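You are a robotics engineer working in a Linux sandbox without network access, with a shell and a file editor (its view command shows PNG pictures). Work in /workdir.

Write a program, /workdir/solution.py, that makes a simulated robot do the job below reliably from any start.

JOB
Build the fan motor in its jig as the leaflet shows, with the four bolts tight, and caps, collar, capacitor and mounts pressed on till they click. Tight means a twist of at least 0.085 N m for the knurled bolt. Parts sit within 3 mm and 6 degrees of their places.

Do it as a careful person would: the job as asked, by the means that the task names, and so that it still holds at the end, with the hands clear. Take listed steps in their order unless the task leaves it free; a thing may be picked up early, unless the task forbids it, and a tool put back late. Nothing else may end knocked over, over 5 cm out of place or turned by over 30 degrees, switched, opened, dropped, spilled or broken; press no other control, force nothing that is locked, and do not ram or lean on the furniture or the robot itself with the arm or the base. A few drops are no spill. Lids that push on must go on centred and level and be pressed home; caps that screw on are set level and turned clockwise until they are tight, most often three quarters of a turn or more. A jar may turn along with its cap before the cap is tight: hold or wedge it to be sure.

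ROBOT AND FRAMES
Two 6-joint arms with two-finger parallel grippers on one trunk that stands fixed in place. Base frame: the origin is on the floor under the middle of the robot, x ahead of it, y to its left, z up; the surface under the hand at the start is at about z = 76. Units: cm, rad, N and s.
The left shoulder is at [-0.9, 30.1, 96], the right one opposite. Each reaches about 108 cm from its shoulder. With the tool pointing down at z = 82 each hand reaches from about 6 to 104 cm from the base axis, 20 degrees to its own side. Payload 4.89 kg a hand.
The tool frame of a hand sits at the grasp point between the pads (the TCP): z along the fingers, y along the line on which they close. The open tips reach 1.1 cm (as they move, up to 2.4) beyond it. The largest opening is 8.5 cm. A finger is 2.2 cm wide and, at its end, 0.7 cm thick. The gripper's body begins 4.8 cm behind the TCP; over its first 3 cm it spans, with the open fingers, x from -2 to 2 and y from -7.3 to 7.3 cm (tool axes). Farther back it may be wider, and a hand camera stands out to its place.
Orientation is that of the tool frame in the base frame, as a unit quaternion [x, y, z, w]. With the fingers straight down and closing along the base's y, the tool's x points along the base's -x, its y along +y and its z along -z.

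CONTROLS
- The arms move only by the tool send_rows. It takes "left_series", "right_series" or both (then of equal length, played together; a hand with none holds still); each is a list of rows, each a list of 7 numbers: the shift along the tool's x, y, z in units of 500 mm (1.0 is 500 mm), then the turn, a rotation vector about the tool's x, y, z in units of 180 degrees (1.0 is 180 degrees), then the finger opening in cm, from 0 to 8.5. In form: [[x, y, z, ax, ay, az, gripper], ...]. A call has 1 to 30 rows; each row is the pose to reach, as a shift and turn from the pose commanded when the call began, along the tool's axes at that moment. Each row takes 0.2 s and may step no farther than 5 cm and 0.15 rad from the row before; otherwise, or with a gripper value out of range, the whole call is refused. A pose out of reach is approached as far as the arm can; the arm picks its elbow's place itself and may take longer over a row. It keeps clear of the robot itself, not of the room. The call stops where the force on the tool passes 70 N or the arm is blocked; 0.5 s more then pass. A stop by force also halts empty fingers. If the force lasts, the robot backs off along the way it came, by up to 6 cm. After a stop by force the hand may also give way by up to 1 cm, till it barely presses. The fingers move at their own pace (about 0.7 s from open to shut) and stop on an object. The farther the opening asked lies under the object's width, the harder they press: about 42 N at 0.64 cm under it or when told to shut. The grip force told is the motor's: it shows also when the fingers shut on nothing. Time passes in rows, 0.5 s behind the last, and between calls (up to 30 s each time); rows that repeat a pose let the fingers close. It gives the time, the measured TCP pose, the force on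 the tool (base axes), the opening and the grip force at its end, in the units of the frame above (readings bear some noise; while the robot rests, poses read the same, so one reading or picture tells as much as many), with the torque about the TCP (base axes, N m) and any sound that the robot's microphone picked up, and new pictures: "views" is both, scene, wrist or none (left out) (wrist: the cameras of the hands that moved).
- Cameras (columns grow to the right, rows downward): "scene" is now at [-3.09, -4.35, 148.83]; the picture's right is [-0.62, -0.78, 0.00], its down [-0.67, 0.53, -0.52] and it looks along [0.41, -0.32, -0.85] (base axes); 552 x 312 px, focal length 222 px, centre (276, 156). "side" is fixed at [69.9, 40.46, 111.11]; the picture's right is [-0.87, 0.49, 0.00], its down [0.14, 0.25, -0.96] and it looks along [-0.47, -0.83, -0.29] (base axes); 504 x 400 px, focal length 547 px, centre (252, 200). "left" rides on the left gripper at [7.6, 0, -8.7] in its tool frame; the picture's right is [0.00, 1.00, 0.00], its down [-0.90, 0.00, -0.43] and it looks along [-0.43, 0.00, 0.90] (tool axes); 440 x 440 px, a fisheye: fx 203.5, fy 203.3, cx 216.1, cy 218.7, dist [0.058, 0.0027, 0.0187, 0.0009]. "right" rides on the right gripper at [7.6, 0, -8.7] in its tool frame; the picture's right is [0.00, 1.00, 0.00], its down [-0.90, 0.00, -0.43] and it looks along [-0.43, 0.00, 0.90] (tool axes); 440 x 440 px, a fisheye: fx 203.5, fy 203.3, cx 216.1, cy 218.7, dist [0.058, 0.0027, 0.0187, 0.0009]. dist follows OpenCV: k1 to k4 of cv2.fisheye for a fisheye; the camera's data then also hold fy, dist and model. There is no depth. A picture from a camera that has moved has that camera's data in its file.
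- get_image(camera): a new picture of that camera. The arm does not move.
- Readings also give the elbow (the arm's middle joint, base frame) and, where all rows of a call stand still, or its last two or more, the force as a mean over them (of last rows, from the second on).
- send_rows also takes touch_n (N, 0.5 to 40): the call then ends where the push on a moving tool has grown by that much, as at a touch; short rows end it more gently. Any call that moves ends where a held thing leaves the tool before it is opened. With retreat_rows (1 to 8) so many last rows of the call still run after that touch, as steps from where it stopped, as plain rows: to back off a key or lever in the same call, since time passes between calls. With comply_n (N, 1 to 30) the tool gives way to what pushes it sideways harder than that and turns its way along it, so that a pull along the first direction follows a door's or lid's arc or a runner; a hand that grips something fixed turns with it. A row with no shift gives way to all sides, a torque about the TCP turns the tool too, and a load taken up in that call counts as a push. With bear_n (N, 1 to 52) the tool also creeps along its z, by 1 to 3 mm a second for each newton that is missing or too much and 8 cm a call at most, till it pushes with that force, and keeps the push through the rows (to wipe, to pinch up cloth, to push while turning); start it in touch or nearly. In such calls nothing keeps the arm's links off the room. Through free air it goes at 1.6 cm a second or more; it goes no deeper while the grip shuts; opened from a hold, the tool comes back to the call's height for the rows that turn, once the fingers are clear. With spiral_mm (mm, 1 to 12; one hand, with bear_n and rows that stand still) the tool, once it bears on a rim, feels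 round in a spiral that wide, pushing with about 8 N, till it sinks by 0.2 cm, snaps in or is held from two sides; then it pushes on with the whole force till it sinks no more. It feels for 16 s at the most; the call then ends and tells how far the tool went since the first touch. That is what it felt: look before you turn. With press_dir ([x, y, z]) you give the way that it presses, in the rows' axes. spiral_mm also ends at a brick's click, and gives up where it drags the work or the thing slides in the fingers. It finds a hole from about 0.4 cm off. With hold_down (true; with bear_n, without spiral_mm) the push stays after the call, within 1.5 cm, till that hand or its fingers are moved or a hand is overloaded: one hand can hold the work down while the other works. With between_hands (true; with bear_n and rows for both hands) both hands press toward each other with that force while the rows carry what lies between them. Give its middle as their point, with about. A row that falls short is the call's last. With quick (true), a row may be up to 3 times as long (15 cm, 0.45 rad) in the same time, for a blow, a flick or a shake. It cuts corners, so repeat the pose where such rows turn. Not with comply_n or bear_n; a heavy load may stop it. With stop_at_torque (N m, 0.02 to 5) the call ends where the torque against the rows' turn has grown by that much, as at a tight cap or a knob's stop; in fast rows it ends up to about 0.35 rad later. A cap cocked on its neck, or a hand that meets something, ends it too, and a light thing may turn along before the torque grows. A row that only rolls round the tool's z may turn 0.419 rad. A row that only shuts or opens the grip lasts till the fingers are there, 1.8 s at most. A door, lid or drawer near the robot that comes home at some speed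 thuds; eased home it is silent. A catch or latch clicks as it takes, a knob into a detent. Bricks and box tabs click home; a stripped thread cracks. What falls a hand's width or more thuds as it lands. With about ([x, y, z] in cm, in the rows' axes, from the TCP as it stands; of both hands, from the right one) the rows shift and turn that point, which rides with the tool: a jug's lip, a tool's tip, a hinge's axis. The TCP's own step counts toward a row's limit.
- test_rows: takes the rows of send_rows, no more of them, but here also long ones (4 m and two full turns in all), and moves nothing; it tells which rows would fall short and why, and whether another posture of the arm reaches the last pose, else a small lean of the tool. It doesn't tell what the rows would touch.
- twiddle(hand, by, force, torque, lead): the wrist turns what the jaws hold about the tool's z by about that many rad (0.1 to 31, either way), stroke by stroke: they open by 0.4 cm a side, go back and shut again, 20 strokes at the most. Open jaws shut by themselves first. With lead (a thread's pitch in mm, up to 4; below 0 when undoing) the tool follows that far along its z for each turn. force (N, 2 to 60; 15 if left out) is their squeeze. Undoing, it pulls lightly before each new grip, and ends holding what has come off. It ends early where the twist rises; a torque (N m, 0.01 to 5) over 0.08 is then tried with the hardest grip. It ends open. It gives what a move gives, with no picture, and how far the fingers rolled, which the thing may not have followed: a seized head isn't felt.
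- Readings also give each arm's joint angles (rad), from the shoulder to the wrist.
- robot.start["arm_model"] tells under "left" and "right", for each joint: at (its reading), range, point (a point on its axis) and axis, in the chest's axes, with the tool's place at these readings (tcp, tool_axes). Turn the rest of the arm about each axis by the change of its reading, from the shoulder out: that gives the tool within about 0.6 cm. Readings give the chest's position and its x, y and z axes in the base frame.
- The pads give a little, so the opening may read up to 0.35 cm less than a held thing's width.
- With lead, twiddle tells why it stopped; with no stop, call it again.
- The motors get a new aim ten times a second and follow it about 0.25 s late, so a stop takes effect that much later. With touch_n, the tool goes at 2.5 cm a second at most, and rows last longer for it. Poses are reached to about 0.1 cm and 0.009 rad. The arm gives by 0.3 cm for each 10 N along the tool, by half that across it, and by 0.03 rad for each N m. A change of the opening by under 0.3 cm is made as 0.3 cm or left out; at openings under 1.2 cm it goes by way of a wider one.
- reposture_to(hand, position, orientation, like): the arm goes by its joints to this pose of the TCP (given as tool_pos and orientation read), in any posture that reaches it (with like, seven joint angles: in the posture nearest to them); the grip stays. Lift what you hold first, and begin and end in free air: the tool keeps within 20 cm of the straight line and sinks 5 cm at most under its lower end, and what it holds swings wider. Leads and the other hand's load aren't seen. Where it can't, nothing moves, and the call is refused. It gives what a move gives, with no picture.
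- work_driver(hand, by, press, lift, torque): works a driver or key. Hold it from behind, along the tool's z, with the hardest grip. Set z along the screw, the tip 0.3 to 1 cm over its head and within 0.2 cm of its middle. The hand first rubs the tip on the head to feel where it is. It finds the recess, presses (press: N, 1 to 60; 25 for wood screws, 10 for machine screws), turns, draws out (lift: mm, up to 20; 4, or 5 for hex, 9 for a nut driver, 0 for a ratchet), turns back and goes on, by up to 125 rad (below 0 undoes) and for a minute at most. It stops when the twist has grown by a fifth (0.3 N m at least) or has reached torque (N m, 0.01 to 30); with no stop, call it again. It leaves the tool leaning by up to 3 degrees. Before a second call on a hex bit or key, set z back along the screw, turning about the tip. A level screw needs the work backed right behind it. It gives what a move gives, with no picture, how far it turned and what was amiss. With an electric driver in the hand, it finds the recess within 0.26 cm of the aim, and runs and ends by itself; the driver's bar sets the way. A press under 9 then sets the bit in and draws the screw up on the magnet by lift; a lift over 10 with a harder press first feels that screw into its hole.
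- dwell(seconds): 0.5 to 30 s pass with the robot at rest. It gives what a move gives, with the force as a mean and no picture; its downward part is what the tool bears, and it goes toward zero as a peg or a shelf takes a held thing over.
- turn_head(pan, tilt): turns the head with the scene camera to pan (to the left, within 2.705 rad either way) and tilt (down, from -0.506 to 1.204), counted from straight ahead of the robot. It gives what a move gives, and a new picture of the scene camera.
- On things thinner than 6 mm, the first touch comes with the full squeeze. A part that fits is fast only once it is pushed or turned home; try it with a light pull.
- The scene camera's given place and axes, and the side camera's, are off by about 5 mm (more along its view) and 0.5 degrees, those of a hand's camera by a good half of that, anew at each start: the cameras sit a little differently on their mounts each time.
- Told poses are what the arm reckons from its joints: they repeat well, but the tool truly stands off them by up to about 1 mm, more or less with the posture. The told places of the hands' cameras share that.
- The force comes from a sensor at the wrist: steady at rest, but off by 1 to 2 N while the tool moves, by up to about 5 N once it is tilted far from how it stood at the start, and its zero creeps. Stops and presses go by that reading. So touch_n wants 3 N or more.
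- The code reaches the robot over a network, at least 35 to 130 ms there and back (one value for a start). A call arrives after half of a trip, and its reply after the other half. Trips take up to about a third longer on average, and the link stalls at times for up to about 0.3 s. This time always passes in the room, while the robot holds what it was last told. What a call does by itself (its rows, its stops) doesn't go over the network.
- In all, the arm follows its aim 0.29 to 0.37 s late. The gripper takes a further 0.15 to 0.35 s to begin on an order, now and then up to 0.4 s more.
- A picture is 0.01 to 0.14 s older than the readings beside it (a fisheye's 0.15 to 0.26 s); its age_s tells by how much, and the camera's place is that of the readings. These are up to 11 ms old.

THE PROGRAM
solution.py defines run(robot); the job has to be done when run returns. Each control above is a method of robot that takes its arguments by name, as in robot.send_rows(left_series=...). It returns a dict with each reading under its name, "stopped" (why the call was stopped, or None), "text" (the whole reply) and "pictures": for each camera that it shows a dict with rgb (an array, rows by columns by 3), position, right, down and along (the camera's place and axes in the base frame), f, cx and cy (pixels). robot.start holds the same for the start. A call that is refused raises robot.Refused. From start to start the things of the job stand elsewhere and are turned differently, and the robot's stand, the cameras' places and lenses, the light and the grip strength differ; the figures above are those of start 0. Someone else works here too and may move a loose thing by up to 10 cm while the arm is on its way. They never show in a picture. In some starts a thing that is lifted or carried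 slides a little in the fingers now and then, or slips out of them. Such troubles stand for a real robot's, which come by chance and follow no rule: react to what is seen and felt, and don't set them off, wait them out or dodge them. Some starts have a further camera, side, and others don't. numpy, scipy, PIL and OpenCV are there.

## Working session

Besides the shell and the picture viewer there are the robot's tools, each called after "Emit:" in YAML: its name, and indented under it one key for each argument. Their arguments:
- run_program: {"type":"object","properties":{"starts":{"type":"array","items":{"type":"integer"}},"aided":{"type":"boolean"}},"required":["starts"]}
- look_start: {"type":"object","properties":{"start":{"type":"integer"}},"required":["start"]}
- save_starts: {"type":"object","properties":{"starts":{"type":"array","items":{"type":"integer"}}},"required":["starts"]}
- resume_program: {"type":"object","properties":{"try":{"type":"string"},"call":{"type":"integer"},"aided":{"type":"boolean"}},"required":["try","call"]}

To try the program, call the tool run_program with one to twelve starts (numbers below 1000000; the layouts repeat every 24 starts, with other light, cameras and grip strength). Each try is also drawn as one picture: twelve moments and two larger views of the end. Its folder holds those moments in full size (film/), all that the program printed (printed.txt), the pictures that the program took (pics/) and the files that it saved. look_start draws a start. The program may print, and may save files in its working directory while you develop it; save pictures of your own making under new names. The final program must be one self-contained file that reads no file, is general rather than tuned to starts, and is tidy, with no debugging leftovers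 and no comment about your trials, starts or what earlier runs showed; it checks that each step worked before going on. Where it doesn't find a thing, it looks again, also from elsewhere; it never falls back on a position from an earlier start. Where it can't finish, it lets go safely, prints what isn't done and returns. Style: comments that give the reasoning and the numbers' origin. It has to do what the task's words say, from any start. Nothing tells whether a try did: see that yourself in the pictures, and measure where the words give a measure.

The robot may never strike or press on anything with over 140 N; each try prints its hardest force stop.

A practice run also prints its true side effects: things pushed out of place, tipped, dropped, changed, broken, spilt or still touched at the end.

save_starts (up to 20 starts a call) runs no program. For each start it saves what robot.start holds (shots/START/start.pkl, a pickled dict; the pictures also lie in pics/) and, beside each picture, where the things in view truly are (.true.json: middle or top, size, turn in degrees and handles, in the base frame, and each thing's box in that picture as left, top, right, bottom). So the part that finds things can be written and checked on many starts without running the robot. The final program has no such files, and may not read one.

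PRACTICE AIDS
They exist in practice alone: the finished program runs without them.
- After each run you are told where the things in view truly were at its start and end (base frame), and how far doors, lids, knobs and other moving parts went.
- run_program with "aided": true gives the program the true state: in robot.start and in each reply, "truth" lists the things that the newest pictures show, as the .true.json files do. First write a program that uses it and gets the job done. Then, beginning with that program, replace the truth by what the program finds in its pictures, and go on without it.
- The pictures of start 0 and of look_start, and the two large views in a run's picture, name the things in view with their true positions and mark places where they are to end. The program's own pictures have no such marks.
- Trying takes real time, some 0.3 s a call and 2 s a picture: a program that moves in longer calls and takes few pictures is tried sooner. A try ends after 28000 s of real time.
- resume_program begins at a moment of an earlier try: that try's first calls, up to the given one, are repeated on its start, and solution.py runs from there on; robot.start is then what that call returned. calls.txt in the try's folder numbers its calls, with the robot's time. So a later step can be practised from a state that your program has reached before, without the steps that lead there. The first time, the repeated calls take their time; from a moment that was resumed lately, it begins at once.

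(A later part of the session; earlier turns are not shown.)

```bash
cd /workdir && cat src/30_view.py src/40_outline.py src/45_parts.py
```

```text
# --------------------------------------------------------------------------------------------------
# Pictures
# --------------------------------------------------------------------------------------------------

CAMERA_AXES = np.array([[0, 1, 0], [-0.9026, 0, -0.4305], [-0.4305, 0, 0.9026]])   # tool frame

# Colours once the board's wood is balanced to WOOD: red less green, green less blue and brightness
# (logarithms), then their spreads. Side faces mirror the wood, so some paints have two entries.
BLACK_LEVEL = 12
WOOD = np.float32([150, 126, 88])
PAINTS = {
    'black': [(-0.05, -0.04, -0.95, 0.04, 0.06, 0.4), (0.10, 0.20, -1.6, 0.08, 0.17, 0.28)],
    'brass': [(0.19, 0.94, -0.15, 0.04, 0.08, 0.5), (0.33, 1.15, -0.85, 0.05, 0.22, 0.3)],
    'bronze': [(0.31, 0.56, -0.3, 0.045, 0.1, 0.4), (0.46, 0.88, -0.9, 0.06, 0.2, 0.3)],
    'green': [(-0.6, 0.45, -0.7, 0.17, 0.1, 0.5)],
    'red': [(0.78, 0.15, -0.45, 0.12, 0.06, 0.4)],
    'copper': [(0.69, 0.58, -0.6, 0.11, 0.15, 0.4)],
    'cream': [(0.055, 0.17, 0.15, 0.03, 0.035, 0.4)],
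    'white': [(0.03, 0.07, 0.35, 0.035, 0.05, 0.35), (0.08, 0.16, -0.25, 0.035, 0.05, 0.25)],
    'steel': [(0.0, 0.02, 0.15, 0.035, 0.045, 0.4)],
    'bench': [(0.17, 0.33, -0.1, 0.035, 0.045, 0.45), (0.17, 0.63, 0.05, 0.035, 0.08, 0.45),
              (0.25, 0.32, -0.4, 0.04, 0.06, 0.4), (0.35, 0.47, -1.1, 0.06, 0.09, 0.35)],
}


def sample(image, pixels):
    """The image's values at the (column, row) pixels; zero outside it."""
    flat = np.ascontiguousarray(pixels, np.float32).reshape(-1, pixels.shape[-2], 2)
    values = cv2.remap(image, flat, None, cv2.INTER_LINEAR)
    return values.reshape(pixels.shape[:-1] + image.shape[2:])


class View:
    """A picture with its camera. Given a hand, it works in that hand's bench frame."""

    def __init__(self, data, hand=None, opening=WIDE_OPEN):
        self.data, self.opening = data, opening
        # Colours are compared as ratios; the offset tames the grain of dark places.
        self.rgb = np.asarray(data['rgb'], np.float32) + BLACK_LEVEL
        self.maps = {}
        if hand is None:
            self.mount(np.zeros(6), np.zeros(3), np.eye(3))
        else:
            self.mount(hand.camera_error, hand.origin, hand.axes)
            pixels = self.project(grid(np.arange(-17, 9), np.arange(-23, 29), (0,)))
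            board = sample(self.rgb, pixels)[sample(self.free(), pixels) > 0.99]
            if len(board) > 100:
                hand.balance = WOOD / np.maximum(np.median(board, 0) - BLACK_LEVEL, 1)
            self.balance = hand.balance

    def mount(self, error, origin, axes):
        """Places the camera, given its error on the mount and the bench frame."""
        told = np.array([self.data[key] for key in ('right', 'down', 'along')], float) @ axes
        told_position = (np.array(self.data['position'], float) - origin) @ axes
        self.position = told_position + error[:3] @ told
        self.axes = turn(error[3:]) @ told
        self.tool_axes = told.T @ CAMERA_AXES
        self.tool_position = told_position - self.tool_axes @ CAMERA_PLACE

    def project(self, points):
        local = (points - self.position) @ self.axes.T
        x, y, z = local[..., 0], local[..., 1], local[..., 2]
        if self.data.get('model') == 'fisheye':
            radius = np.sqrt(x * x + y * y) + 1e-9
            angle = np.arctan2(radius, z)
            k1, k2, k3, k4 = map(float, self.data['dist'])
            square = angle * angle
            scale = angle * (1 + square * (k1 + square * (k2 + square * (k3 + square * k4)))) / radius
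        else:
            scale = 1 / np.maximum(z, 1e-3)
        fx, fy = float(self.data['f']), float(self.data.get('fy', self.data['f']))
        return np.stack([float(self.data['cx']) + fx * scale * x,
                         float(self.data['cy']) + fy * scale * y], -1)

    def free(self):
        """1 where the picture shows the room, 0 on the hand's own gripper and outside the lens."""
        if 'free' not in self.maps:
            free = np.ones(self.rgb.shape[:2], np.uint8)
            if self.data.get('model') == 'fisheye':
                rows, columns = np.indices(free.shape)
                free[np.hypot(columns - self.data['cx'], rows - self.data['cy']) > 240] = 0
                bulge = unit(grid((-1, 0, 1), (-1, 0, 1), (-1, 0, 1)))
                for points, radius in gripper_pieces(self.opening):
                    skin = (points[:, None] + radius * bulge).reshape(-1, 3)
                    pixels = self.project(self.tool_position + skin @ self.tool_axes.T)
                    hull = cv2.convexHull(np.round(np.clip(pixels, -999, 999)).astype(np.int32))
                    cv2.fillConvexPoly(free, hull, 0)
            self.maps['free'] = free.astype(np.float32)
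        return self.maps['free']

    def likelihood(self, paint):
        if 'tone' not in self.maps:
            red, green, blue = cv2.split(np.log((self.rgb - BLACK_LEVEL) * self.balance + BLACK_LEVEL))
            brightness = (red + green + blue) / 3 - np.log(WOOD + BLACK_LEVEL).mean()
            self.maps['tone'] = red - green, green - blue, brightness
        misfits = [sum(((tone - entry[i]) / entry[3 + i]) ** 2
                       for i, tone in enumerate(self.maps['tone'])) for entry in PAINTS[paint]]
        return 1 / (1 + np.minimum.reduce(misfits) / 6) ** 3   # long tails, for blurred edges

    def likeness(self, paint):
        """For each pixel, from 0 to 1, how much more it looks like the paint than like the bench."""
        if 'bench' not in self.maps:
            self.maps['bench'] = self.likelihood('bench') + 0.02
        if paint not in self.maps:
            own = self.likelihood(paint)
            self.maps[paint] = own / (own + self.maps['bench'])
            if paint in ('brass', 'bronze', 'steel'):   # metal may mirror a lamp, and glare white
                self.maps[paint][self.rgb[..., 1] > 245 + BLACK_LEVEL] = 0.8
        return self.maps[paint]
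# --------------------------------------------------------------------------------------------------
# Outlines
# --------------------------------------------------------------------------------------------------
# An outline is an array of samples along a thing's edges. Each sample is five vectors: its place,
# the edge's direction, the way out of the thing, and the normals of the two faces that meet there.

RANDOM = np.random.default_rng(0)


def rim(radius, z, facing=1, at=(0, 0), hole=False):
    count = int(10 + 9 * radius)
    out = heading((np.arange(count) + 0.5) * 2 * np.pi / count)
    face = np.tile(facing * UP, (count, 1))
    return np.stack([(*at, z) + radius * out, np.cross(UP, out), face + (-out if hole else out),
                     face, face if hole else out], 1)


def edge(start, end, first, second, out=None, spacing=0.5):
    count = int(length(np.subtract(end, start)) / spacing) + 1
    along = np.subtract(end, start)
    out = np.add(first, second) if out is None else out
    return np.array([(start + along * (i + 0.5) / count, unit(along), out, first, second)
                     for i in range(count)], float)


def drum(radius, z0, z1, ends=(-1, 1)):
    """A cylinder seen from its +x side."""
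    return np.vstack([edge((0, side * radius, z0), (0, side * radius, z1), X, -X, side * Y, 0.35)
                      for side in (-1, 1)]
                     + [rim(radius, z1 if end > 0 else z0, end) for end in ends])


def square(xs, ys, z, facing=1, spacing=0.5):
    corners = np.array([(xs[0], ys[0], z), (xs[1], ys[0], z), (xs[1], ys[1], z), (xs[0], ys[1], z)])
    return np.vstack([edge(corners[i - 1], corners[i], facing * UP, side, spacing=spacing)
                      for i, side in enumerate((-X, -Y, X, Y))])


def trace(view, outline, origins, axes):
    """For each pose and sample: its pixel, the outward normal there, and how many faces show."""
    place, along, out, first, second = outline.astype(np.float32).transpose(1, 0, 2)
    sight = np.einsum('ni,nij->nj', view.position - origins, axes).astype(np.float32)[:, None] - place
    faces = (np.sum(sight * first, -1) > 0) * 1 + (np.sum(sight * second, -1) > 0)
    across = unit(np.cross(along, sight))
    across *= np.copysign(np.float32(0.05), np.sum(across * out, -1))[..., None]
    pixels, beside = (view.project(origins[:, None] + points @ axes.transpose(0, 2, 1))
                      for points in (place, place + across))
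    return pixels, unit(beside - pixels), faces


def contrast(view, pixels, step):
    """From 0 to 1, how unlike the two sides are. Hue counts extra, as shadows hardly change it."""
    one, other = sample(view.rgb, pixels + step), sample(view.rgb, pixels - step)
    change = (one - other) / (one + other + 1)
    size = length(change + 1.5 * (change - change.mean(-1, keepdims=True)))
    return size / (size + 0.15)


def climb(score, trials, spread, rounds=9):
    """Random search that narrows down round the best trials. Returns the best and its score."""
    for step in range(rounds):
        best = trials[np.argsort(-score(trials, 1 - step / rounds))[:8]]
        noise = RANDOM.standard_normal((12,) + best.shape) * spread * 0.72 ** step
        trials = np.vstack([best, *(best + noise)])
    scores = score(trials, 0.0)
    best = trials[np.argsort(-scores)[:4]]
    return best[np.all(np.abs(best - best[0]) <= 0.5 * spread, 1)].mean(0), scores.max()


def landmarks():
    return np.vstack(
        [square((-18.5, 9.5), (-29, 29), 0, spacing=2.0), square((-17.6, -15.8), (-5, 5), 0),
         rim(1.65, BOSS_TOP), rim(0.8, BOSS_TOP, hole=True), rim(1.58, CUP_TOP, at=CUP)]
        + [rim(0.6, POST_TOP, at=at) for at in BOLT_HOLES]
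        + [rim(0.21, POST_TOP, at=at, hole=True) for at in BOLT_HOLES]
        + [rim(1.25, PEG_SHOULDER + 0.6, at=at) for at in FELT_PEGS]
        + [rim(0.95, PEG_SHOULDER + 0.2, at=at) for at in WASHER_PEGS]
        + [edge((x, y * 3.5, EAR_TOP), (x, y * 6.4, EAR_TOP), UP, x * X, spacing=0.3)
           for x, y in grid((-1, 1), (-1, 1))]
        + [edge((-1, y * 6.4, EAR_TOP), (1, y * 6.4, EAR_TOP), UP, y * Y, spacing=0.3)
           for y in (-1, 1)])


def bench_offset(view, spread, yaw_spread):
    """The shift and turn of the bench that fit one picture best, and how well they do."""
    marks = landmarks()[::2]

    def score(trials, coarseness):
        pixels, normals, faces = trace(view, marks, trials[:, :3], turn(UP, trials[:, 3]))
        seen = (faces > 0) * sample(view.free(), pixels)
        strength = contrast(view, pixels, (1 + 2 * coarseness) * normals)
        return np.sum(seen * (strength - 0.3), 1) / len(marks)

    spread = np.array([spread, spread, 0.3, yaw_spread])
    return climb(score, RANDOM.uniform(-1, 1, (1500, 4)) * spread, 0.15 * spread + (0, 0, 0.2, 0))


def adjust(hand, views, shifts, felt_height=None):
    """Fits the bench frame and the camera's error on its mount to the landmarks in the views.

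    It starts from the bench's shift in each view, and returns the median misfit in pixels."""
    marks = landmarks()
    told_yaw = np.arctan2(hand.axes[1, 0], hand.axes[0, 0])
    values = np.r_[hand.camera_error, hand.origin, told_yaw]

    def misfit(values, matches):
        hand.camera_error, hand.origin, hand.axes = values[:6], values[6:9], turn(UP, values[9])
        errors = []
        for view, (places, pixels, normals) in zip(views, matches):
            view.mount(hand.camera_error, hand.origin, hand.axes)
            errors.append(np.sum((view.project(places) - pixels) * normals, 1))
        return np.concatenate(errors)

    def residuals(values, matches, scale):
        errors = misfit(values, matches)
        known = [values[:3] / 0.15, values[3:6] / 0.002]   # the mount is off by 3 mm, 0.3 degrees
        if felt_height is not None:
            known.append([(values[8] - felt_height) / 0.003])
        return np.concatenate([errors / (1 + (errors / scale) ** 2) ** 0.4] + known)

    for reach in (3.0, 2.5, 2.0, 1.5, 1.5):
        offsets, matches = np.linspace(-reach, reach, 41), []
        for view, shift in zip(views, shifts):
            pixels, normals, faces = (a[0] for a in trace(view, marks, shift[None], np.eye(3)[None]))
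            probes = pixels[:, None] + offsets[:, None] * normals[:, None]
            strength = contrast(view, probes, normals[:, None])
            peak = strength.argmax(1)
            good = ((faces > 0) & (sample(view.free(), probes).min(1) > 0.99)
                    & (strength.max(1) > 0.3) & (np.abs(offsets[peak]) < reach))
            matches.append((marks[good, 0], probes[good, peak[good]], normals[good]))
        values = least_squares(residuals, values, args=(matches, reach / 3), x_scale='jac').x
        errors, shifts = misfit(values, matches), np.zeros((len(views), 3))
    return np.median(np.abs(errors))
# --------------------------------------------------------------------------------------------------
# The parts
# --------------------------------------------------------------------------------------------------

@dataclass(eq=False)
class Kind:
    """A sort of part. Its frame has the origin in the middle of its foot and z along its axis."""
    name: str
    width: float
    height: float
    outline: np.ndarray
    patches: list            # (paint, samples), a sample being a place and a normal on the surface
    solids: list             # the heaviest first
    holds: list              # (width, from, to): the stretches of its side that the pads may take
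    squeeze: float = 1.0     # the fingers are asked to shut this far under the width
    is_round: bool = True
    reversible: bool = False  # both ends look alike
    also_shows: tuple = ()   # further paints by which it may catch the eye


def patch(radius, z, facing=1):
    return rim(radius, z, facing)[:, [0, 3]]


def flank(radius, zs, angles=(-0.9, -0.45, 0, 0.45, 0.9)):
    """Surface samples on the side of a cylinder that faces the camera."""
    return np.array([(radius * out + z * UP, out) for out in heading(angles) for z in zs])


def ring(name, paint, radius, height, bore, recess=None, squeeze=1.0):
    """A plain ring, or a cap if its underside has a recess of that radius."""
    holes = [rim(bore, height, hole=True), rim(recess or bore, 0, -1, hole=True)]
    if recess:
        holes.append(rim(bore, height - 0.2, -1, hole=True))
    middle = (radius + bore) / 2
    surface = [patch(middle, height), patch(middle, 0, -1),
               flank(radius, np.linspace(0.25, 0.75, int(2 * height) + 1) * height)]
    return Kind(name, 2 * radius, height, np.vstack([drum(radius, 0, height)] + holes),
                [(paint, np.vstack(surface))], [post(0, 0, radius, 0, height)],
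                [(2 * radius, min(0, height - 0.45), height)], squeeze, reversible=not recess)


def plate(z, facing=1):
    """The square face, with its four bolt holes, that stator and front bracket share."""
    return np.vstack([square((-3.1, 3.1), (-3.1, 3.1), z, facing, 0.6)]
                     + [rim(0.28, z, facing, at, hole=True)[::2] for at in BOLT_HOLES])


SLEEVE = ring('sleeve bearing', 'bronze', 0.75, 1.4, 0.42)
FELT = ring('felt ring', 'cream', 1.25, 0.6, 0.79, squeeze=0.35)
BLACK_CAP = ring('black cap', 'black', 1.64, 1.05, 0.65, recess=1.35)
BRASS_CAP = ring('brass cap', 'brass', 1.64, 1.05, 0.65, recess=1.35)
SPACER = ring('nylon spacer', 'white', 0.75, 1.0, 0.42)
WASHER = ring('fibre washer', 'red', 0.95, 0.2, 0.42, squeeze=0.4)
COLLAR = ring('collar', 'green', 1.1, 0.9, 0.41)
MOUNT = ring('rubber mount', 'black', 0.8, 1.2, 0.33, squeeze=0.6)
CAPACITOR = Kind(
    'capacitor', 2.4, 4.4, np.vstack([drum(1.2, 0, 4.4), rim(0.95, 4.4, hole=True)]),
    [('white', np.vstack([flank(1.2, (0.4, 1.6, 2.8, 4.0)), patch(0.6, 0, -1)])),
     ('black', patch(0.5, 4.4))], [post(0, 0, 1.2, 0, 4.4)], [(2.4, 0, 4.4)])
BOLT = Kind(
    'bolt', 1.36, 6.1, np.vstack([drum(0.68, 4.6, 6.1), drum(0.2, 0, 4.4, ends=())]),
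    [('steel', np.vstack([patch(0.35, 6.1), patch(0.45, 4.6, -1)[::2],
                          flank(0.68, (4.75, 5.0, 5.7, 5.95), (-0.45, 0, 0.45)),
                          flank(0.2, np.arange(0.2, 4.5, 0.6), (0,))]))],
    [post(0, 0, 0.68, 4.6, 6.1), post(0, 0, 0.2, 0, 4.6)], [(1.36, 4.6, 6.1)],
    also_shows=('white',))
BOLT_HEAD = replace(BOLT, outline=drum(0.68, 4.6, 6.1), patches=[('steel', patch(0.35, 6.1))])
ROTOR = Kind(
    'rotor', 3.4, 12.7,
    np.vstack([drum(1.7, 3.85, 5.85, ends=()), rim(1.58, 6.15), rim(1.58, 3.55, -1),
               drum(0.4, 0.1, 2.6, ends=(-1,)), drum(0.4, 6.6, 12.6, ends=(1,))]),
    [('steel', np.vstack([patch(1.1, 6.15), patch(1.1, 3.55, -1), flank(0.4, (8, 10, 12), (0,))])),
     ('black', flank(1.7, (4.4, 5.3)))],
    [post(0, 0, 1.7, 3.55, 6.15), post(0, 0, 0.4, 0, 12.7)], [(0.8, 6.6, 12.3), (3.4, 3.85, 5.85)],
    also_shows=('black', 'white'))
STATOR = Kind(
    'stator', 6.2, 3.4,
    np.vstack([plate(2.7), rim(2.7, 3.2, hole=True), rim(1.87, 3.35, hole=True)]),
    [('copper', patch(2.3, 3.4)),
     ('steel', np.array([((*at, 2.7), UP) for corner in BOLT_HOLES / 2.45
                         for at in (corner * (2.85, 1.85), corner * (1.85, 2.85))]))],
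    [box((-3.1, 3.1), (-3.1, 3.1), (0.7, 2.7)), post(0, 0, 2.75, 0, 3.4)], [(6.2, 0.7, 2.7)],
    is_round=False)
FRONT_BRACKET = Kind(
    'front bracket', 6.2, 3.1,
    np.vstack([plate(2.5), rim(1.64, 3.1), rim(0.8, 3.1, hole=True)]
              + [square(sorted((1.9 * x, 3.0 * x)), sorted((3.1 * y, 3.42 * y)), 2.4, spacing=0.3)
                 for x, y in grid((-1, 1), (-1, 1))]),
    [('steel', np.vstack([patch(2.6, 2.5), patch(1.25, 3.1)[::2],
                          [((*at, 2.4), UP) for at in grid((-2.7, -2.2, 2.2, 2.7), (-3.27, 3.27))]]))],
    [box((-3.1, 3.1), (-3.1, 3.1), (2.1, 2.5)), post(0, 0, 1.65, 2.5, 3.1)]
    + [box((1.9 * x, 3.0 * x), (1.9 * y, 3.42 * y), (0, 2.5)) for x, y in grid((-1, 1), (-1, 1))],
    [(6.2, 1.4, 2.5)], is_round=False)


@dataclass(eq=False)
class Part:
    kind: Kind
    foot: np.ndarray
    axes: np.ndarray
    score: float = 0.0       # how well the pictures bear this pose out

    @property
    def centre(self):
        return self.foot + self.axes[:, 2] * self.kind.height / 2

    @property
    def body(self):
        """The middle of its heaviest piece."""
        return self.foot + self.axes @ self.kind.solids[0].centre

    @property
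    def upright(self):
        return self.axes[2, 2] > 0.9995

    @property
    def leaning(self):
        """Neither standing nor lying, so that only the pictures tell its tilt."""
        return (abs(self.axes[2, 2]) < 0.9995
                and abs(self.axes[2, 2] - lying_axes(self.kind)[2, 2]) > 1e-6)

    def solids(self):
        return [solid.placed(self.foot, self.axes) for solid in self.kind.solids]

    def turned(self, angle):
        """The part after a turn about the upright through its heaviest piece."""
        spin = turn(UP, angle)
        return Part(self.kind, self.body + spin @ (self.foot - self.body), spin @ self.axes)

    def distance(self, points):
        return np.min([solid.distance(points) for solid in self.solids()], 0)


def resemblance(kind, views, feet, axes, coarseness=0.0):
    """How well each pose explains the views, from 0 to about 1.5.

    It adds the contrast along the edges and the paint on the faces, less that paint round about."""
    total = weight = 0.0
    for view in views:
        if kind.is_round:
            side = unit(np.cross(axes[..., 2], view.position - feet))
            axes = np.stack([np.cross(side, axes[..., 2]), side, axes[..., 2]], -1)
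        pixels, normals, faces = trace(view, kind.outline, feet, axes)
        seen = (faces > 0) * sample(view.free(), pixels)
        edges = np.sum(seen * contrast(view, pixels, (0.8 + 1.2 * coarseness) * normals), 1)
        border = seen * (faces == 1)
        spill = np.sum(border * sample(view.likeness(kind.patches[0][0]), pixels + 2.5 * normals), 1)
        painted = area = 0.0
        for paint, surface in kind.patches:
            places = feet[:, None] + surface[:, 0] @ axes.transpose(0, 2, 1)
            facing = np.sum(unit(view.position - places) * (surface[:, 1] @ axes.transpose(0, 2, 1)), -1)
            spots = view.project(places)
            shown = np.maximum(facing - 0.1, 0) * sample(view.free(), spots)
            painted += np.sum(shown * sample(view.likeness(paint), spots), 1)
            area += shown.sum(1)
        share = seen.sum(1) / np.maximum((faces > 0).sum(1), 1)
        total += share * (edges / (seen.sum(1) + 1)
                          + 0.7 * (painted / (area + 0.3) - spill / (border.sum(1) + 1)))
        weight += share
    return total / np.maximum(weight, 0.5 * len(views))


def unsupported(kind, feet, axes, solids):
    """How far each pose clearly sinks into the solids, or hovers over them."""
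    corners = np.vstack([solid.corners() for solid in kind.solids])
    gap = gaps(feet[:, None] + corners @ axes.transpose(0, 2, 1), 0.0, solids, 1.0)
    return np.clip(np.abs(gap) - 0.05 - 0.03 * kind.width, 0, 0.5)


def refine(part, views, shift, spin=0.0, tilt=0.0, supports=(), count=300):
    """The best pose near the part's. If it may tilt, it has to touch each group of supports."""
    kind = part.kind
    shown = BOLT_HEAD if kind is BOLT and part.upright else kind   # the rest is in a hole

    def poses(trials):
        axes = turn(UP, trials[:, 5]) @ turn(trials[:, 3:] * [1, 1, 0]) @ part.axes
        return part.body + trials[:, :3] - axes @ kind.solids[0].centre, axes

    def score(trials, coarseness):
        feet, axes = poses(trials)
        return (resemblance(shown, views, feet, axes, coarseness)
                - 0.3 * sum(unsupported(kind, feet, axes, solids) for solids in supports))

    spread = np.array([shift, shift, shift * (tilt > 0), tilt, tilt, spin])
    trials = np.vstack([np.zeros(6), RANDOM.uniform(-1, 1, (count, 6)) * spread])
    best, found = climb(score, trials, np.minimum(0.3 * spread, 0.3), 12 if tilt else 7)
    feet, axes = poses(best[None])
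    return Part(kind, feet[0], axes[0], found)


def lying_axes(kind):
    return turn(Y, np.pi / 2)


def resting(kind, place, axes):
    """The part with its body over the place and its lowest point at the place's height."""
    foot = place - axes @ kind.solids[0].centre
    lowest = min(solid.placed(foot, axes).corners()[:, 2].min() for solid in kind.solids)
    return Part(kind, foot + (place[2] - lowest) * UP, axes)


def locate(kind, views, place, solids, reach=0.8):
    """The pose near the place that explains the views best: standing, lying or leaning."""
    def best_of(parts):
        return max(parts, key=lambda part: part.score)

    size = max(kind.width, kind.height)
    around = grid((-1, 0, 1), (-1, 0, 1), (0,))
    found = []
    for at in grid(place[:1], place[1:2], np.unique(ground(place + (reach + 0.3) * around, solids))):
        if not kind.is_round:   # a square's outline fits nearly as well after a quarter turn
            part = refine(resting(kind, at, np.eye(3)), views, reach, np.pi / 2, count=900)
            found += [part, refine(part.turned(np.pi / 2), views, 0.1, 0.05, count=20)]
            continue
        part = refine(resting(kind, at, lying_axes(kind)), views, reach + 0.1 * kind.height, np.pi,
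                      count=int(300 + 200 * kind.height))
        for angle in (0, np.pi)[:2 - kind.reversible]:   # and a lying part's after a half turn
            found.append(refine(part.turned(angle), views, 0.1 * size, 0.15, count=int(40 * size)))
        if kind is not BOLT:
            found.append(refine(resting(kind, at, np.eye(3)), views, reach, count=150))
        if kind is not ROTOR and not kind.reversible:   # after a fall it may stand on its head
            found.append(refine(resting(kind, at, DOWNWARD), views, reach, count=150))
    for part in found:   # of two poses that fit alike, the plainer one is likelier
        part.score -= (0.025 * (1 - part.axes[2, 2])
                       + 0.5 * unsupported(kind, part.foot[None], part.axes[None], solids)[0])
    best = best_of(found)
    spread = best.centre + (0.6 * size + 0.3) * np.vstack([unit(around), around / 2])
    levels = ground(spread, solids)
    if np.ptp(levels) > 0:   # it may stand on the lowest of them and lean on something higher
        floor = [solid for solid in solids if solid.top < levels.min() + 0.01]
        supports = floor, [solid for solid in solids if solid not in floor]
        tries = [refine(best, views, 0.3, 0.1, 0.3, supports)]
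        if kind.is_round and kind.height < 2 * kind.width:
            upright = Part(kind, best.centre + (0.2 - kind.height / 2) * UP, np.eye(3))
            tries.append(refine(upright, views, reach, 0, 1.0, supports, count=2000))
        leaning = best_of(tries)
        # The more freedom a fit has, the better it has to be, above all for a slight tilt.
        off = length(np.cross(leaning.axes[:, 2], best.axes[:, 2])) * size
        leaning.score -= 0.04 + 0.07 * max(1 - off, 0)
        if leaning.score > best.score and off > 0.3:
            best = leaning
    return best


def sightings(kind, paint, views, solids, shunned, count):
    """The places where a blot of the paint and of the kind's size stands out, the best first."""
    step = 0.25
    xs, ys = np.arange(-21, 32, step), np.arange(-40, 48, step)
    plan = grid(xs, ys, (0,)).reshape(len(xs), len(ys), 3)
    taken = ground(plan, shunned) > TABLE_Z
    plan[..., 2] = ground(plan, solids)
    best = np.zeros(taken.shape)
    for height in {0.8 * min(kind.height, 7.7), 0.8 * min(kind.width, kind.height)}:
        total, weight = 0.0, 0.3
        for view in views:
            pixels = view.project(plan + height * UP)
            sight = unit(view.position - plan - height * UP)
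            # A line of sight that goes on past the bench's edge meets the grey floor.
            beyond = plan[..., 0] - sight[..., 0] / sight[..., 2] * height < -20.5
            trust = sample(view.free(), pixels) * sight[..., 2] ** 4 * np.where(beyond, 0.3, 1)
            total += trust * sample(view.likeness(paint), pixels)
            weight += trust
        inner, outer = (cv2.GaussianBlur(total / weight, None, share * kind.width / step)
                        for share in (0.3, 0.7))
        best = np.maximum(best, np.where(taken, 0, inner - outer))
    peaks = (best == cv2.dilate(best, np.ones((9, 9)))) & (best > max(0.2 * best.max(), 0.01))
    return plan[peaks][np.argsort(-best[peaks])[:count]]


def visibility(view, place, solids, margin=0.1):
    """1 if the view shows the place well, less if the solids or the gripper hide it."""
    ray = np.linspace(place, view.position, 60)[4:]
    hidden = gaps(ray[None], 0.0, solids)[0] < margin
    shown = sample(view.free(), view.project(place + grid((-1, 1), (-1, 1), (0,)))).mean()
    return shown ** 2 * (0.3 if hidden else 1)


def clear_views(views, place, solids, count=3):
    """The views that show the place largest, and unhidden."""
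    merits = np.array([visibility(view, place, solids) / length(view.position - place)
                       for view in views])
    return [views[i] for i in np.argsort(-merits)[:count] if merits[i] >= 0.5 * merits.max()]
```

```bash
cd /workdir && cat src/50_look.py src/55_seats.py src/60_plan.py
```

```text
# --------------------------------------------------------------------------------------------------
# Looking
# --------------------------------------------------------------------------------------------------

def attitudes(leans, spins=24):
    """Tool axes for all rolls, with the tool leaning by the angles to all sides."""
    rolled = turn(UP, np.arange(spins) * 2 * np.pi / spins) @ DOWNWARD
    return np.concatenate([turn(heading(side * np.pi / 4), lean) @ rolled
                           for lean in leans for side in range(8 if lean else 1)])


def effort(hand, positions, axes):
    """About how many seconds the hand needs to get to each pose."""
    position, now = hand.aimed_pose()
    swing = np.abs(hand.posture(positions, axes) - hand.posture(position, now))[:, 3:].max(1)
    return 0.2 * np.maximum(length(positions - position) / 4, swing / 0.13)


def viewpoint(hand, target, distance, solids, opening, earlier, size, lean=0.0, side=None):
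    """A pose that shows the target unhidden, from the side asked or unlike the earlier views."""
    axes = attitudes((0, 0.25, 0.5, 0.8))
    # The target is to appear a little above the picture's middle, clear of the fingertips.
    sights = axes @ unit(CAMERA_AXES[2] - 0.1 * CAMERA_AXES[1])
    for reach in distance + np.array([0, 3, 7, 12]):
        positions = target - reach * sights - axes @ CAMERA_PLACE
        cost = (0.06 * effort(hand, positions, axes)
                + np.abs(np.arccos(np.clip(-axes[:, 2, 2], -1, 1)) - lean)
                + 4 * np.maximum(sights[:, 2] + 0.7, 0))
        if side is not None:
            cost += 3 * length(sights + unit(side))
        for view in earlier:
            apart = np.arccos(np.clip(sights @ unit(target - view.position), -1, 1))
            cost += 4 * np.maximum(0.55 - apart, 0)
        rays = target - sights[:, None] * np.arange(size, reach, 0.7)[:, None]
        cost += 1.5 * np.maximum(0.6 * size - gaps(rays, 0.0, solids), 0)
        cost[~hand.reaches(positions, axes, spare=1.0)] = np.inf
        for chosen in np.array_split(np.argsort(cost)[:np.isfinite(cost).sum()], 8):
            if len(chosen):
                free = hand.clearance(positions[chosen], axes[chosen], opening, solids) > 1.5
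                if free.any():
                    return positions[chosen[free][0]], axes[chosen[free][0]]
    raise Trouble('no place to look from')


def rough_bench(views):
    """The bench frame to a centimetre or so, from the colours of board, bench top and floor."""
    steps = np.arange(-130, 131.0)
    # Green less blue, in logarithms: grey room, yellow bench top, wooden board.
    tones = np.array([0.05, 0.63, 0.31], np.float32)
    xs, ys = np.arange(-32, 23.0), np.arange(-31, 58.0)
    plan = grid(xs, ys, (TABLE_Z - 1,)).reshape(len(xs), len(ys), 3)
    pattern = np.eye(3, dtype=np.float32)[(TABLE.distance(plan) < 0) * 1 + (BOARD.distance(plan) < 0)]
    pattern *= np.float32([0.5, 1, 2])   # the board counts most: the rest is partly covered
    plane = grid(steps + 60, steps, (ROUGH_BOARD_Z - 0.5,)).reshape(len(steps), len(steps), 3)
    votes = 0
    for view in views:
        pixels = view.project(plane)
        colour = sample(np.log(view.rgb), pixels)
        likeness = np.exp(-(((colour[..., 1] - colour[..., 2])[..., None] - tones) / 0.13) ** 2)
        votes += likeness * sample(view.free(), pixels)[..., None]
    votes -= votes.mean(-1, keepdims=True)
    found = []
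    for yaw in np.radians(np.arange(-180, 180, 1.5)):
        cells = grid(steps, steps) @ turn(UP, yaw)[:2, :2].T + 130
        turned = sample(votes, cells[:, ::-1].reshape(len(steps), len(steps), 2))
        _, best, _, (column, row) = cv2.minMaxLoc(cv2.matchTemplate(turned, pattern, cv2.TM_CCORR))
        offset = np.array([steps[row] - xs[0], steps[column] - ys[0], 0])
        found.append((best / pattern.sum(), yaw, (60, 0, ROUGH_BOARD_Z) + turn(UP, yaw) @ offset))
    return max(found, key=lambda entry: entry[0])
# --------------------------------------------------------------------------------------------------
# The leaflet
# --------------------------------------------------------------------------------------------------

@dataclass(eq=False)
class Seat:
    """A place that guides a part. The heights are those of the part's foot."""
    kind: Kind
    at: tuple
    home: float
    mouth: float          # here the part first meets the pin or the hole
    caught: float         # from here on down it is guided, and may be let go
    tips: float = 0.0     # the opening with which the fingertips bear on its top
    fit: str = 'loose'    # 'loose', 'tight', 'click' or 'thread'

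    def part(self):
        return Part(self.kind, np.array([*self.at, self.home]), np.eye(3))


AXIS, SHAFT_TOP = (0, 0), 13.1
# Step 1, the rear bracket, already lies in the jig.
STEPS = [
    Seat(SLEEVE, AXIS, 2.0, BOSS_TOP, 2.5, 0, 'tight'),
    Seat(FELT, AXIS, 2.6, 3.4, 3.3, 1.8),
    Seat(BLACK_CAP, AXIS, 2.6, 3.4, 3.0, 1.3, 'click'),
    Seat(STATOR, AXIS, 3.5, 4.8, 3.8, 4.0),
    Seat(ROTOR, AXIS, 0.4, 6.9, 2.5, 0),
    Seat(SPACER, AXIS, 6.5, SHAFT_TOP, 12.3, 1.0),
    Seat(WASHER, AXIS, 7.5, SHAFT_TOP, 12.3, 1.2),
    Seat(FRONT_BRACKET, AXIS, 5.7, SHAFT_TOP, 5.95, 2.0),
    Seat(SLEEVE, AXIS, 8.2, SHAFT_TOP, 12.6, 1.0, 'tight'),
    *[Seat(BOLT, BOLT_HOLES[i], 3.6, 8.2, 4.4, 0, 'thread') for i in (0, 3, 1, 2)],   # crosswise
    Seat(FELT, AXIS, 8.8, SHAFT_TOP, 9.5, 1.8),
    Seat(BRASS_CAP, AXIS, 8.8, SHAFT_TOP, 9.25, 1.5, 'click'),
    Seat(COLLAR, AXIS, 9.9, SHAFT_TOP, 12.4, 1.2, 'click'),
    Seat(CAPACITOR, CUP, 2.0, CUP_TOP, 2.9, 0, 'click'),
    *[Seat(MOUNT, at, 2.1, STUD_TOP, 2.7, 0, 'click') for at in STUDS],
]
# Where the parts are kept that cannot stand by themselves or be taken from a flat top.
HOLDERS = ([Seat(FELT, at, PEG_SHOULDER, 1.4, 1.2) for at in FELT_PEGS]
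           + [Seat(WASHER, at, PEG_SHOULDER, 1.3, 1.1) for at in WASHER_PEGS]
           + [Seat(BOLT, at, 0.1, 4.7, 3.0) for at in RACK_HOLES]
           + [Seat(ROTOR, STAND.centre[:2], 0.1, STAND.top, 1.8)])


def holder_of(part):
    """The seat in which the part sits, or None."""
    for seat in HOLDERS + STEPS:
        if (seat.kind is part.kind and length(part.foot[:2] - seat.at) < 0.6
                and seat.home - 0.3 < part.foot[2] < seat.mouth + 0.3):
            return seat
    return None


DOUBTFUL = 0.7   # resemblance: the bare bench scores about 0.2, a part 0.9 to 1.4


def is_sure(part):
    """Bare steel mirrors what is round it, so it scores less than a painted part."""
    if holder_of(part):
        return part.score > DOUBTFUL + 0.05
    return part.score > (0.88 if part.kind.patches[0][0] == 'steel' else 1.0)


def census(kinds, views, solids, shunned, known, refuted):
    """Finds a part for each entry of kinds, clear of the known ones, as far as the views show."""
    found = []

    def is_new(place):
        return all(part.distance(place + np.outer((0, 1.4), UP)).min() > 0.3
                   for part in known + found)

    def candidates(kind):
        for part in (seat.part() for seat in HOLDERS if seat.kind is kind):
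            yield refine(part, clear_views(views, part.body + UP, solids), 0.15, count=30)
        for paint in (kind.patches[0][0], *kind.also_shows):
            for place in sightings(kind, paint, views, solids, shunned, kinds.count(kind) + 6):
                if is_new(place + 0.7 * UP):
                    yield locate(kind, clear_views(views, place + 0.7 * UP, solids), place, solids)

    def missing(kind):
        return kinds.count(kind) > sum(part.kind is kind for part in found)

    # Large parts go first, as a small outline may fit somewhere on them.
    for kind in sorted(set(kinds), key=lambda kind: (-kind.width * kind.height ** 0.3, kind.name)):
        doubtful = []
        for part in candidates(kind):
            if any(other.kind is kind and length(other.body - part.body) < 1 for other in refuted):
                part.score -= 0.25
            if is_sure(part) and is_new(part.body):
                found.append(part)
            elif part.score > DOUBTFUL:
                doubtful.append(part)
            if not missing(kind):
                break
        for part in sorted(doubtful, key=lambda part: -part.score):
            if missing(kind) and is_new(part.body):
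                found.append(part)
    return found
# --------------------------------------------------------------------------------------------------
# Planning a pick and place
# --------------------------------------------------------------------------------------------------

LEAST_GAP = 0.09   # about what the arm and the pictures are off by
COST_MAX = 12.0    # an easy move costs under 1, standing a small ring up about 4
LEAN_MAX = 1.2     # leaning farther, the gripper's body meets the board


@dataclass(eq=False)
class Goal:
    choices: list          # pairs of a pose for the part and its cost
    seat: Seat = None
    lean_max: float = LEAN_MAX


@dataclass(eq=False)
class Move:
    cost: float
    hand: Hand
    width: float
    opening: float
    held: Part             # in the tool frame
    start: Part
    end: Part
    seat: Seat


def tool_pose(held, part):
    """Where the tool has to be for the part that it holds to have the given part's pose."""
    axes = part.axes @ held.axes.T
    return part.foot - axes @ held.foot, axes


def lift_of(seat):
    """How far a part goes straight up or down before it is free of the seat, or of the bench."""
    return seat.mouth - seat.home + 1.2 if seat else 2.0


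def spins(kind):
    """The turns about its own axis that leave a part's grasps the same."""
    count = 24 if kind.is_round else 4
    return turn(UP, np.arange(count) * 2 * np.pi / count)


def alike(part):
    """All the poses that look the same as the part's. One has its y level, for the fingers."""
    axes = part.axes
    if part.kind.is_round:
        level = unit(np.cross(UP, axes[:, 2]) + 1e-6 * Y)
        axes = np.stack([np.cross(level, axes[:, 2]), level, axes[:, 2]], -1)
    ways = [axes, axes @ turn(Y, np.pi)] if part.kind.reversible else [axes]
    return [Part(part.kind, part.centre - way[:, 2] * part.kind.height / 2, way @ spin)
            for way in ways if way[2, 2] > -0.3 or len(ways) == 1 for spin in spins(part.kind)]


def side_grasps(kind, width, low, high):
    """Tool poses, in the part's frame, that pinch its sides between two heights, with costs."""
    pitches = np.radians(np.r_[3, 6, 10, 15:166:7.5])
    count = int((high - low) / 1.2) + 1
    pitch, anchor, across, depth = grid(
        np.r_[0, pitches, -pitches], low + (np.arange(count) + 0.5) / count * (high - low),
        (-0.85, -0.6, -0.3, 0, 0.3, 0.6, 0.85), (-0.15, 0, 0.1, 0.2, 0.3, 0.45, 0.6, 0.8, 1.1)).T
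    axes = turn(Y, pitch) @ DOWNWARD
    tips = np.outer(anchor, UP) + across[:, None] * axes[..., 0] + depth[:, None] * axes[..., 2]
    # A pad touches along a line. It has to reach 2 mm past that line, or the part pops out.
    heights, covered = np.linspace(low, high, 41), True
    for beside in (-0.2, 0.2):
        on_pad = (grid((beside,), (0,), heights) - tips[:, None]) @ axes
        covered &= ((np.abs(on_pad[..., 0]) < PAD_HALF_WIDTH)
                    & (np.abs(on_pad[..., 2] + PAD_LENGTH / 2) < PAD_LENGTH / 2))
    contact = covered.mean(1) * (high - low)
    middle = covered @ heights / np.maximum(covered.sum(1), 1)
    lever = np.abs((middle - kind.solids[0].centre[2]) * np.sin(pitch))
    cost = (2 * np.maximum(1 - contact / min(high - low, 2.5), 0) ** 2 + 0.2 * np.abs(across)
            + 0.1 * lever ** 2)
    good = contact > min(0.3, 0.3 * kind.height)
    return (tips - axes[..., 2] * tip_depth(width))[good], axes[good], cost[good]


def end_grasps(kind):
    """Tool poses that pinch a lying part by its end faces, where its sides are out of reach."""
    across, depth = kind.width * grid((-0.6, -0.45, -0.3, 0, 0.3, 0.45, 0.6), (-0.1, 0.1, 0.35)).T
    axes = np.tile(np.stack([Y, UP, X], -1), (len(across), 1, 1))
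    positions = kind.height / 2 * UP + np.outer(across, Y) + np.outer(depth - tip_depth(kind.height), X)
    return positions, axes, 1 + 0.3 * np.abs(across) - 0.3 * depth


class Options:
    """The tool poses for each grasp (rows) with each pose of the part (columns), and their costs."""

    def __init__(self, hand, positions, axes, width, goal):
        self.hand, self.width, self.lift = hand, width, lift_of(goal.seat)
        self.parts = [part for part, _ in goal.choices]
        part_axes = np.array([part.axes for part in self.parts])
        self.positions = [part.foot for part in self.parts] + np.einsum('aij,gj->gai', part_axes, positions)
        self.axes = part_axes @ axes[:, None]
        lean = np.arccos(np.clip(-self.axes[..., 2, 2], -1, 1))
        self.cost = np.full(lean.shape, np.inf)
        good = lean < goal.lean_max
        corners = grid((-PAD_HALF_WIDTH, PAD_HALF_WIDTH), (-width / 2, width / 2), (tip_depth(width),))
        for test in (lambda p, a: gaps(p[:, None] + corners @ a.transpose(0, 2, 1), 0.0, [BOARD, TABLE]) > LEAST_GAP,
                     lambda p, a: hand.reaches(p, a) & hand.reaches(p + max(self.lift, 3) * UP, a)):
            if good.any():
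                good[good] = test(self.positions[good], self.axes[good])
        if good.any():
            self.cost[good] = (([cost for _, cost in goal.choices] + lean * (1 + lean))[good]
                               + 0.02 * effort(hand, self.positions[good], self.axes[good]))

    def cheapest(self, rows, budgets, opening, solids):
        """For each of the rows, the best column that keeps clear of the solids, and its cost."""
        columns = np.argsort(self.cost[rows], 1)[:, :24]
        cost = self.cost[rows[:, None], columns]
        cost[cost > budgets[:, None]] = np.inf
        positions, axes = self.positions[rows[:, None], columns], self.axes[rows[:, None], columns]
        positions += axes[..., 2] * (tip_depth(self.width) - tip_depth(opening))   # as they shut
        # Meeting something from above is harmless at a touch's force, so only the room to the
        # sides is paid for: it is measured a little higher up.
        for rise, wanted, price in ((0, 2 * LEAST_GAP, 0), (0.8, 0.8, 1.5)):
            good = np.isfinite(cost)
            if good.any():
                gap = self.hand.clearance(positions[good] + rise * UP, axes[good], opening, solids,
                                          enough=wanted)
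                cost[good] += np.where(gap > LEAST_GAP, price * (1 - gap / wanted) ** 2, np.inf)
        return columns[np.arange(len(rows)), cost.argmin(1)], cost.min(1)


def plan(hand, part, goal, solids, by_ends, bound, whim):
    """The cheapest Move that brings the part to the goal, or None if none is under the bound.

    Random costs up to whim make it try another way after a failure."""
    kind, best = part.kind, None
    source = Goal([(pose, whim * RANDOM.random()) for pose in alike(part)], holder_of(part))
    families = [(hold[0], *side_grasps(kind, *hold)) for hold in kind.holds]
    if by_ends and kind.is_round and kind.height < 5:
        families.append((kind.height, *end_grasps(kind)))
    for width, positions, axes, costs in families:
        usable = np.isfinite(Options(hand, positions, axes, width, source).cost.min(1))
        balls, radii = gripper_balls(width + 0.5)
        balls = positions[usable, None] + balls @ axes[usable].transpose(0, 2, 1)
        usable[usable] = gaps(balls, radii, kind.solids) > 0.2
        if not usable.any():
            continue
        positions, axes = positions[usable], axes[usable]
        costs = costs[usable] + whim * RANDOM.random(len(axes))
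        picks, places = (Options(hand, positions, axes, width, end) for end in (source, goal))
        least = costs + picks.cost.min(1) + places.cost.min(1)
        for play, price in ((1.0, 0.0), (0.5, 0.5)):
            for rows in np.array_split(np.argsort(least), len(least) // 12 + 1):
                rows = rows[least[rows] + price < 0.85 * bound]   # small gains aren't worth the time
                if not len(rows):
                    break
                budgets = bound - price - costs[rows]
                starts, start_costs = picks.cheapest(rows, budgets, width + play, solids)
                ends, end_costs = places.cheapest(rows, budgets - start_costs, width + play, solids)
                totals = price + costs[rows] + start_costs + end_costs
                i = totals.argmin()
                if totals[i] < bound:
                    bound = totals[i]
                    held = Part(kind, -positions[rows[i]] @ axes[rows[i]], axes[rows[i]].T)
                    best = Move(bound, hand, width, width + play, held, picks.parts[starts[i]],
                                places.parts[ends[i]], goal.seat)
    return best


def seated(seat, lean_max=LEAN_MAX):
    """The goal of fitting the seat. The front bracket's tabs go towards the ears."""
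    ways = spins(seat.kind)[::2 if seat.kind is FRONT_BRACKET else 1]
    return Goal([(Part(seat.kind, seat.part().foot, axes), 0.0) for axes in ways], seat, lean_max)


def standing(kind, spots):
    """The goal of standing on one of the spots.

    A squat ring rights itself when let go at a tilt, which leaves room for the pads' corners."""
    tipping = np.arctan2(kind.width, kind.height) * (kind.is_round and kind.width > kind.height)
    releases = np.unique(grid(tipping * np.arange(-3, 4) / 4, (0, 0.3 * bool(tipping))), axis=0)
    return Goal([(Part(kind, spot + (abs(np.sin(tilt)) * kind.width / 2 + drop) * UP,
                       spin @ turn(Y, tilt)), 3.5 * abs(tilt) + 2 * drop)
                 for spot in spots for spin in turn(UP, np.arange(8) * np.pi / 4)
                 for tilt, drop in releases])


def lying(kind, spots):
    """The goal of lying on one of the spots."""
    return Goal([(resting(kind, spot, spin @ lying_axes(kind) @ roll), 0.0) for spot in spots
                 for spin in spins(kind)[::2] for roll in spins(kind)[::12]])


def free_spots(hand, kind, solids, count=3):
    """Roomy places on the board that the hand reaches with ease."""
    margin = max(kind.width, kind.height) / 2 + 1.5
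    spots = grid(np.arange(-18.5 + margin, 9.5 - margin), np.arange(-22, 29 - margin), (0,))
    others = [solid for solid in solids if solid not in (BOARD, TABLE)]
    # Tall things need a wider berth, since the hand may have to lean.
    room = gaps(spots[:, None] + np.outer((0.5, 6, 11), UP), np.array([0, 3, 5]), others, 7.0)
    stretch = length(hand.posture(spots + 3 * UP, DOWNWARD)[:, 1:3])
    merit = room - 0.4 * np.maximum(np.abs(stretch - 54) - 20, 0) - 0.03 * length(spots)
    chosen = []
    for _ in range(count):
        if not chosen or room[merit.argmax()] > margin:
            chosen.append(spots[merit.argmax()])
        merit[length(spots - spots[merit.argmax()]) < 6] = -np.inf
    return chosen
```

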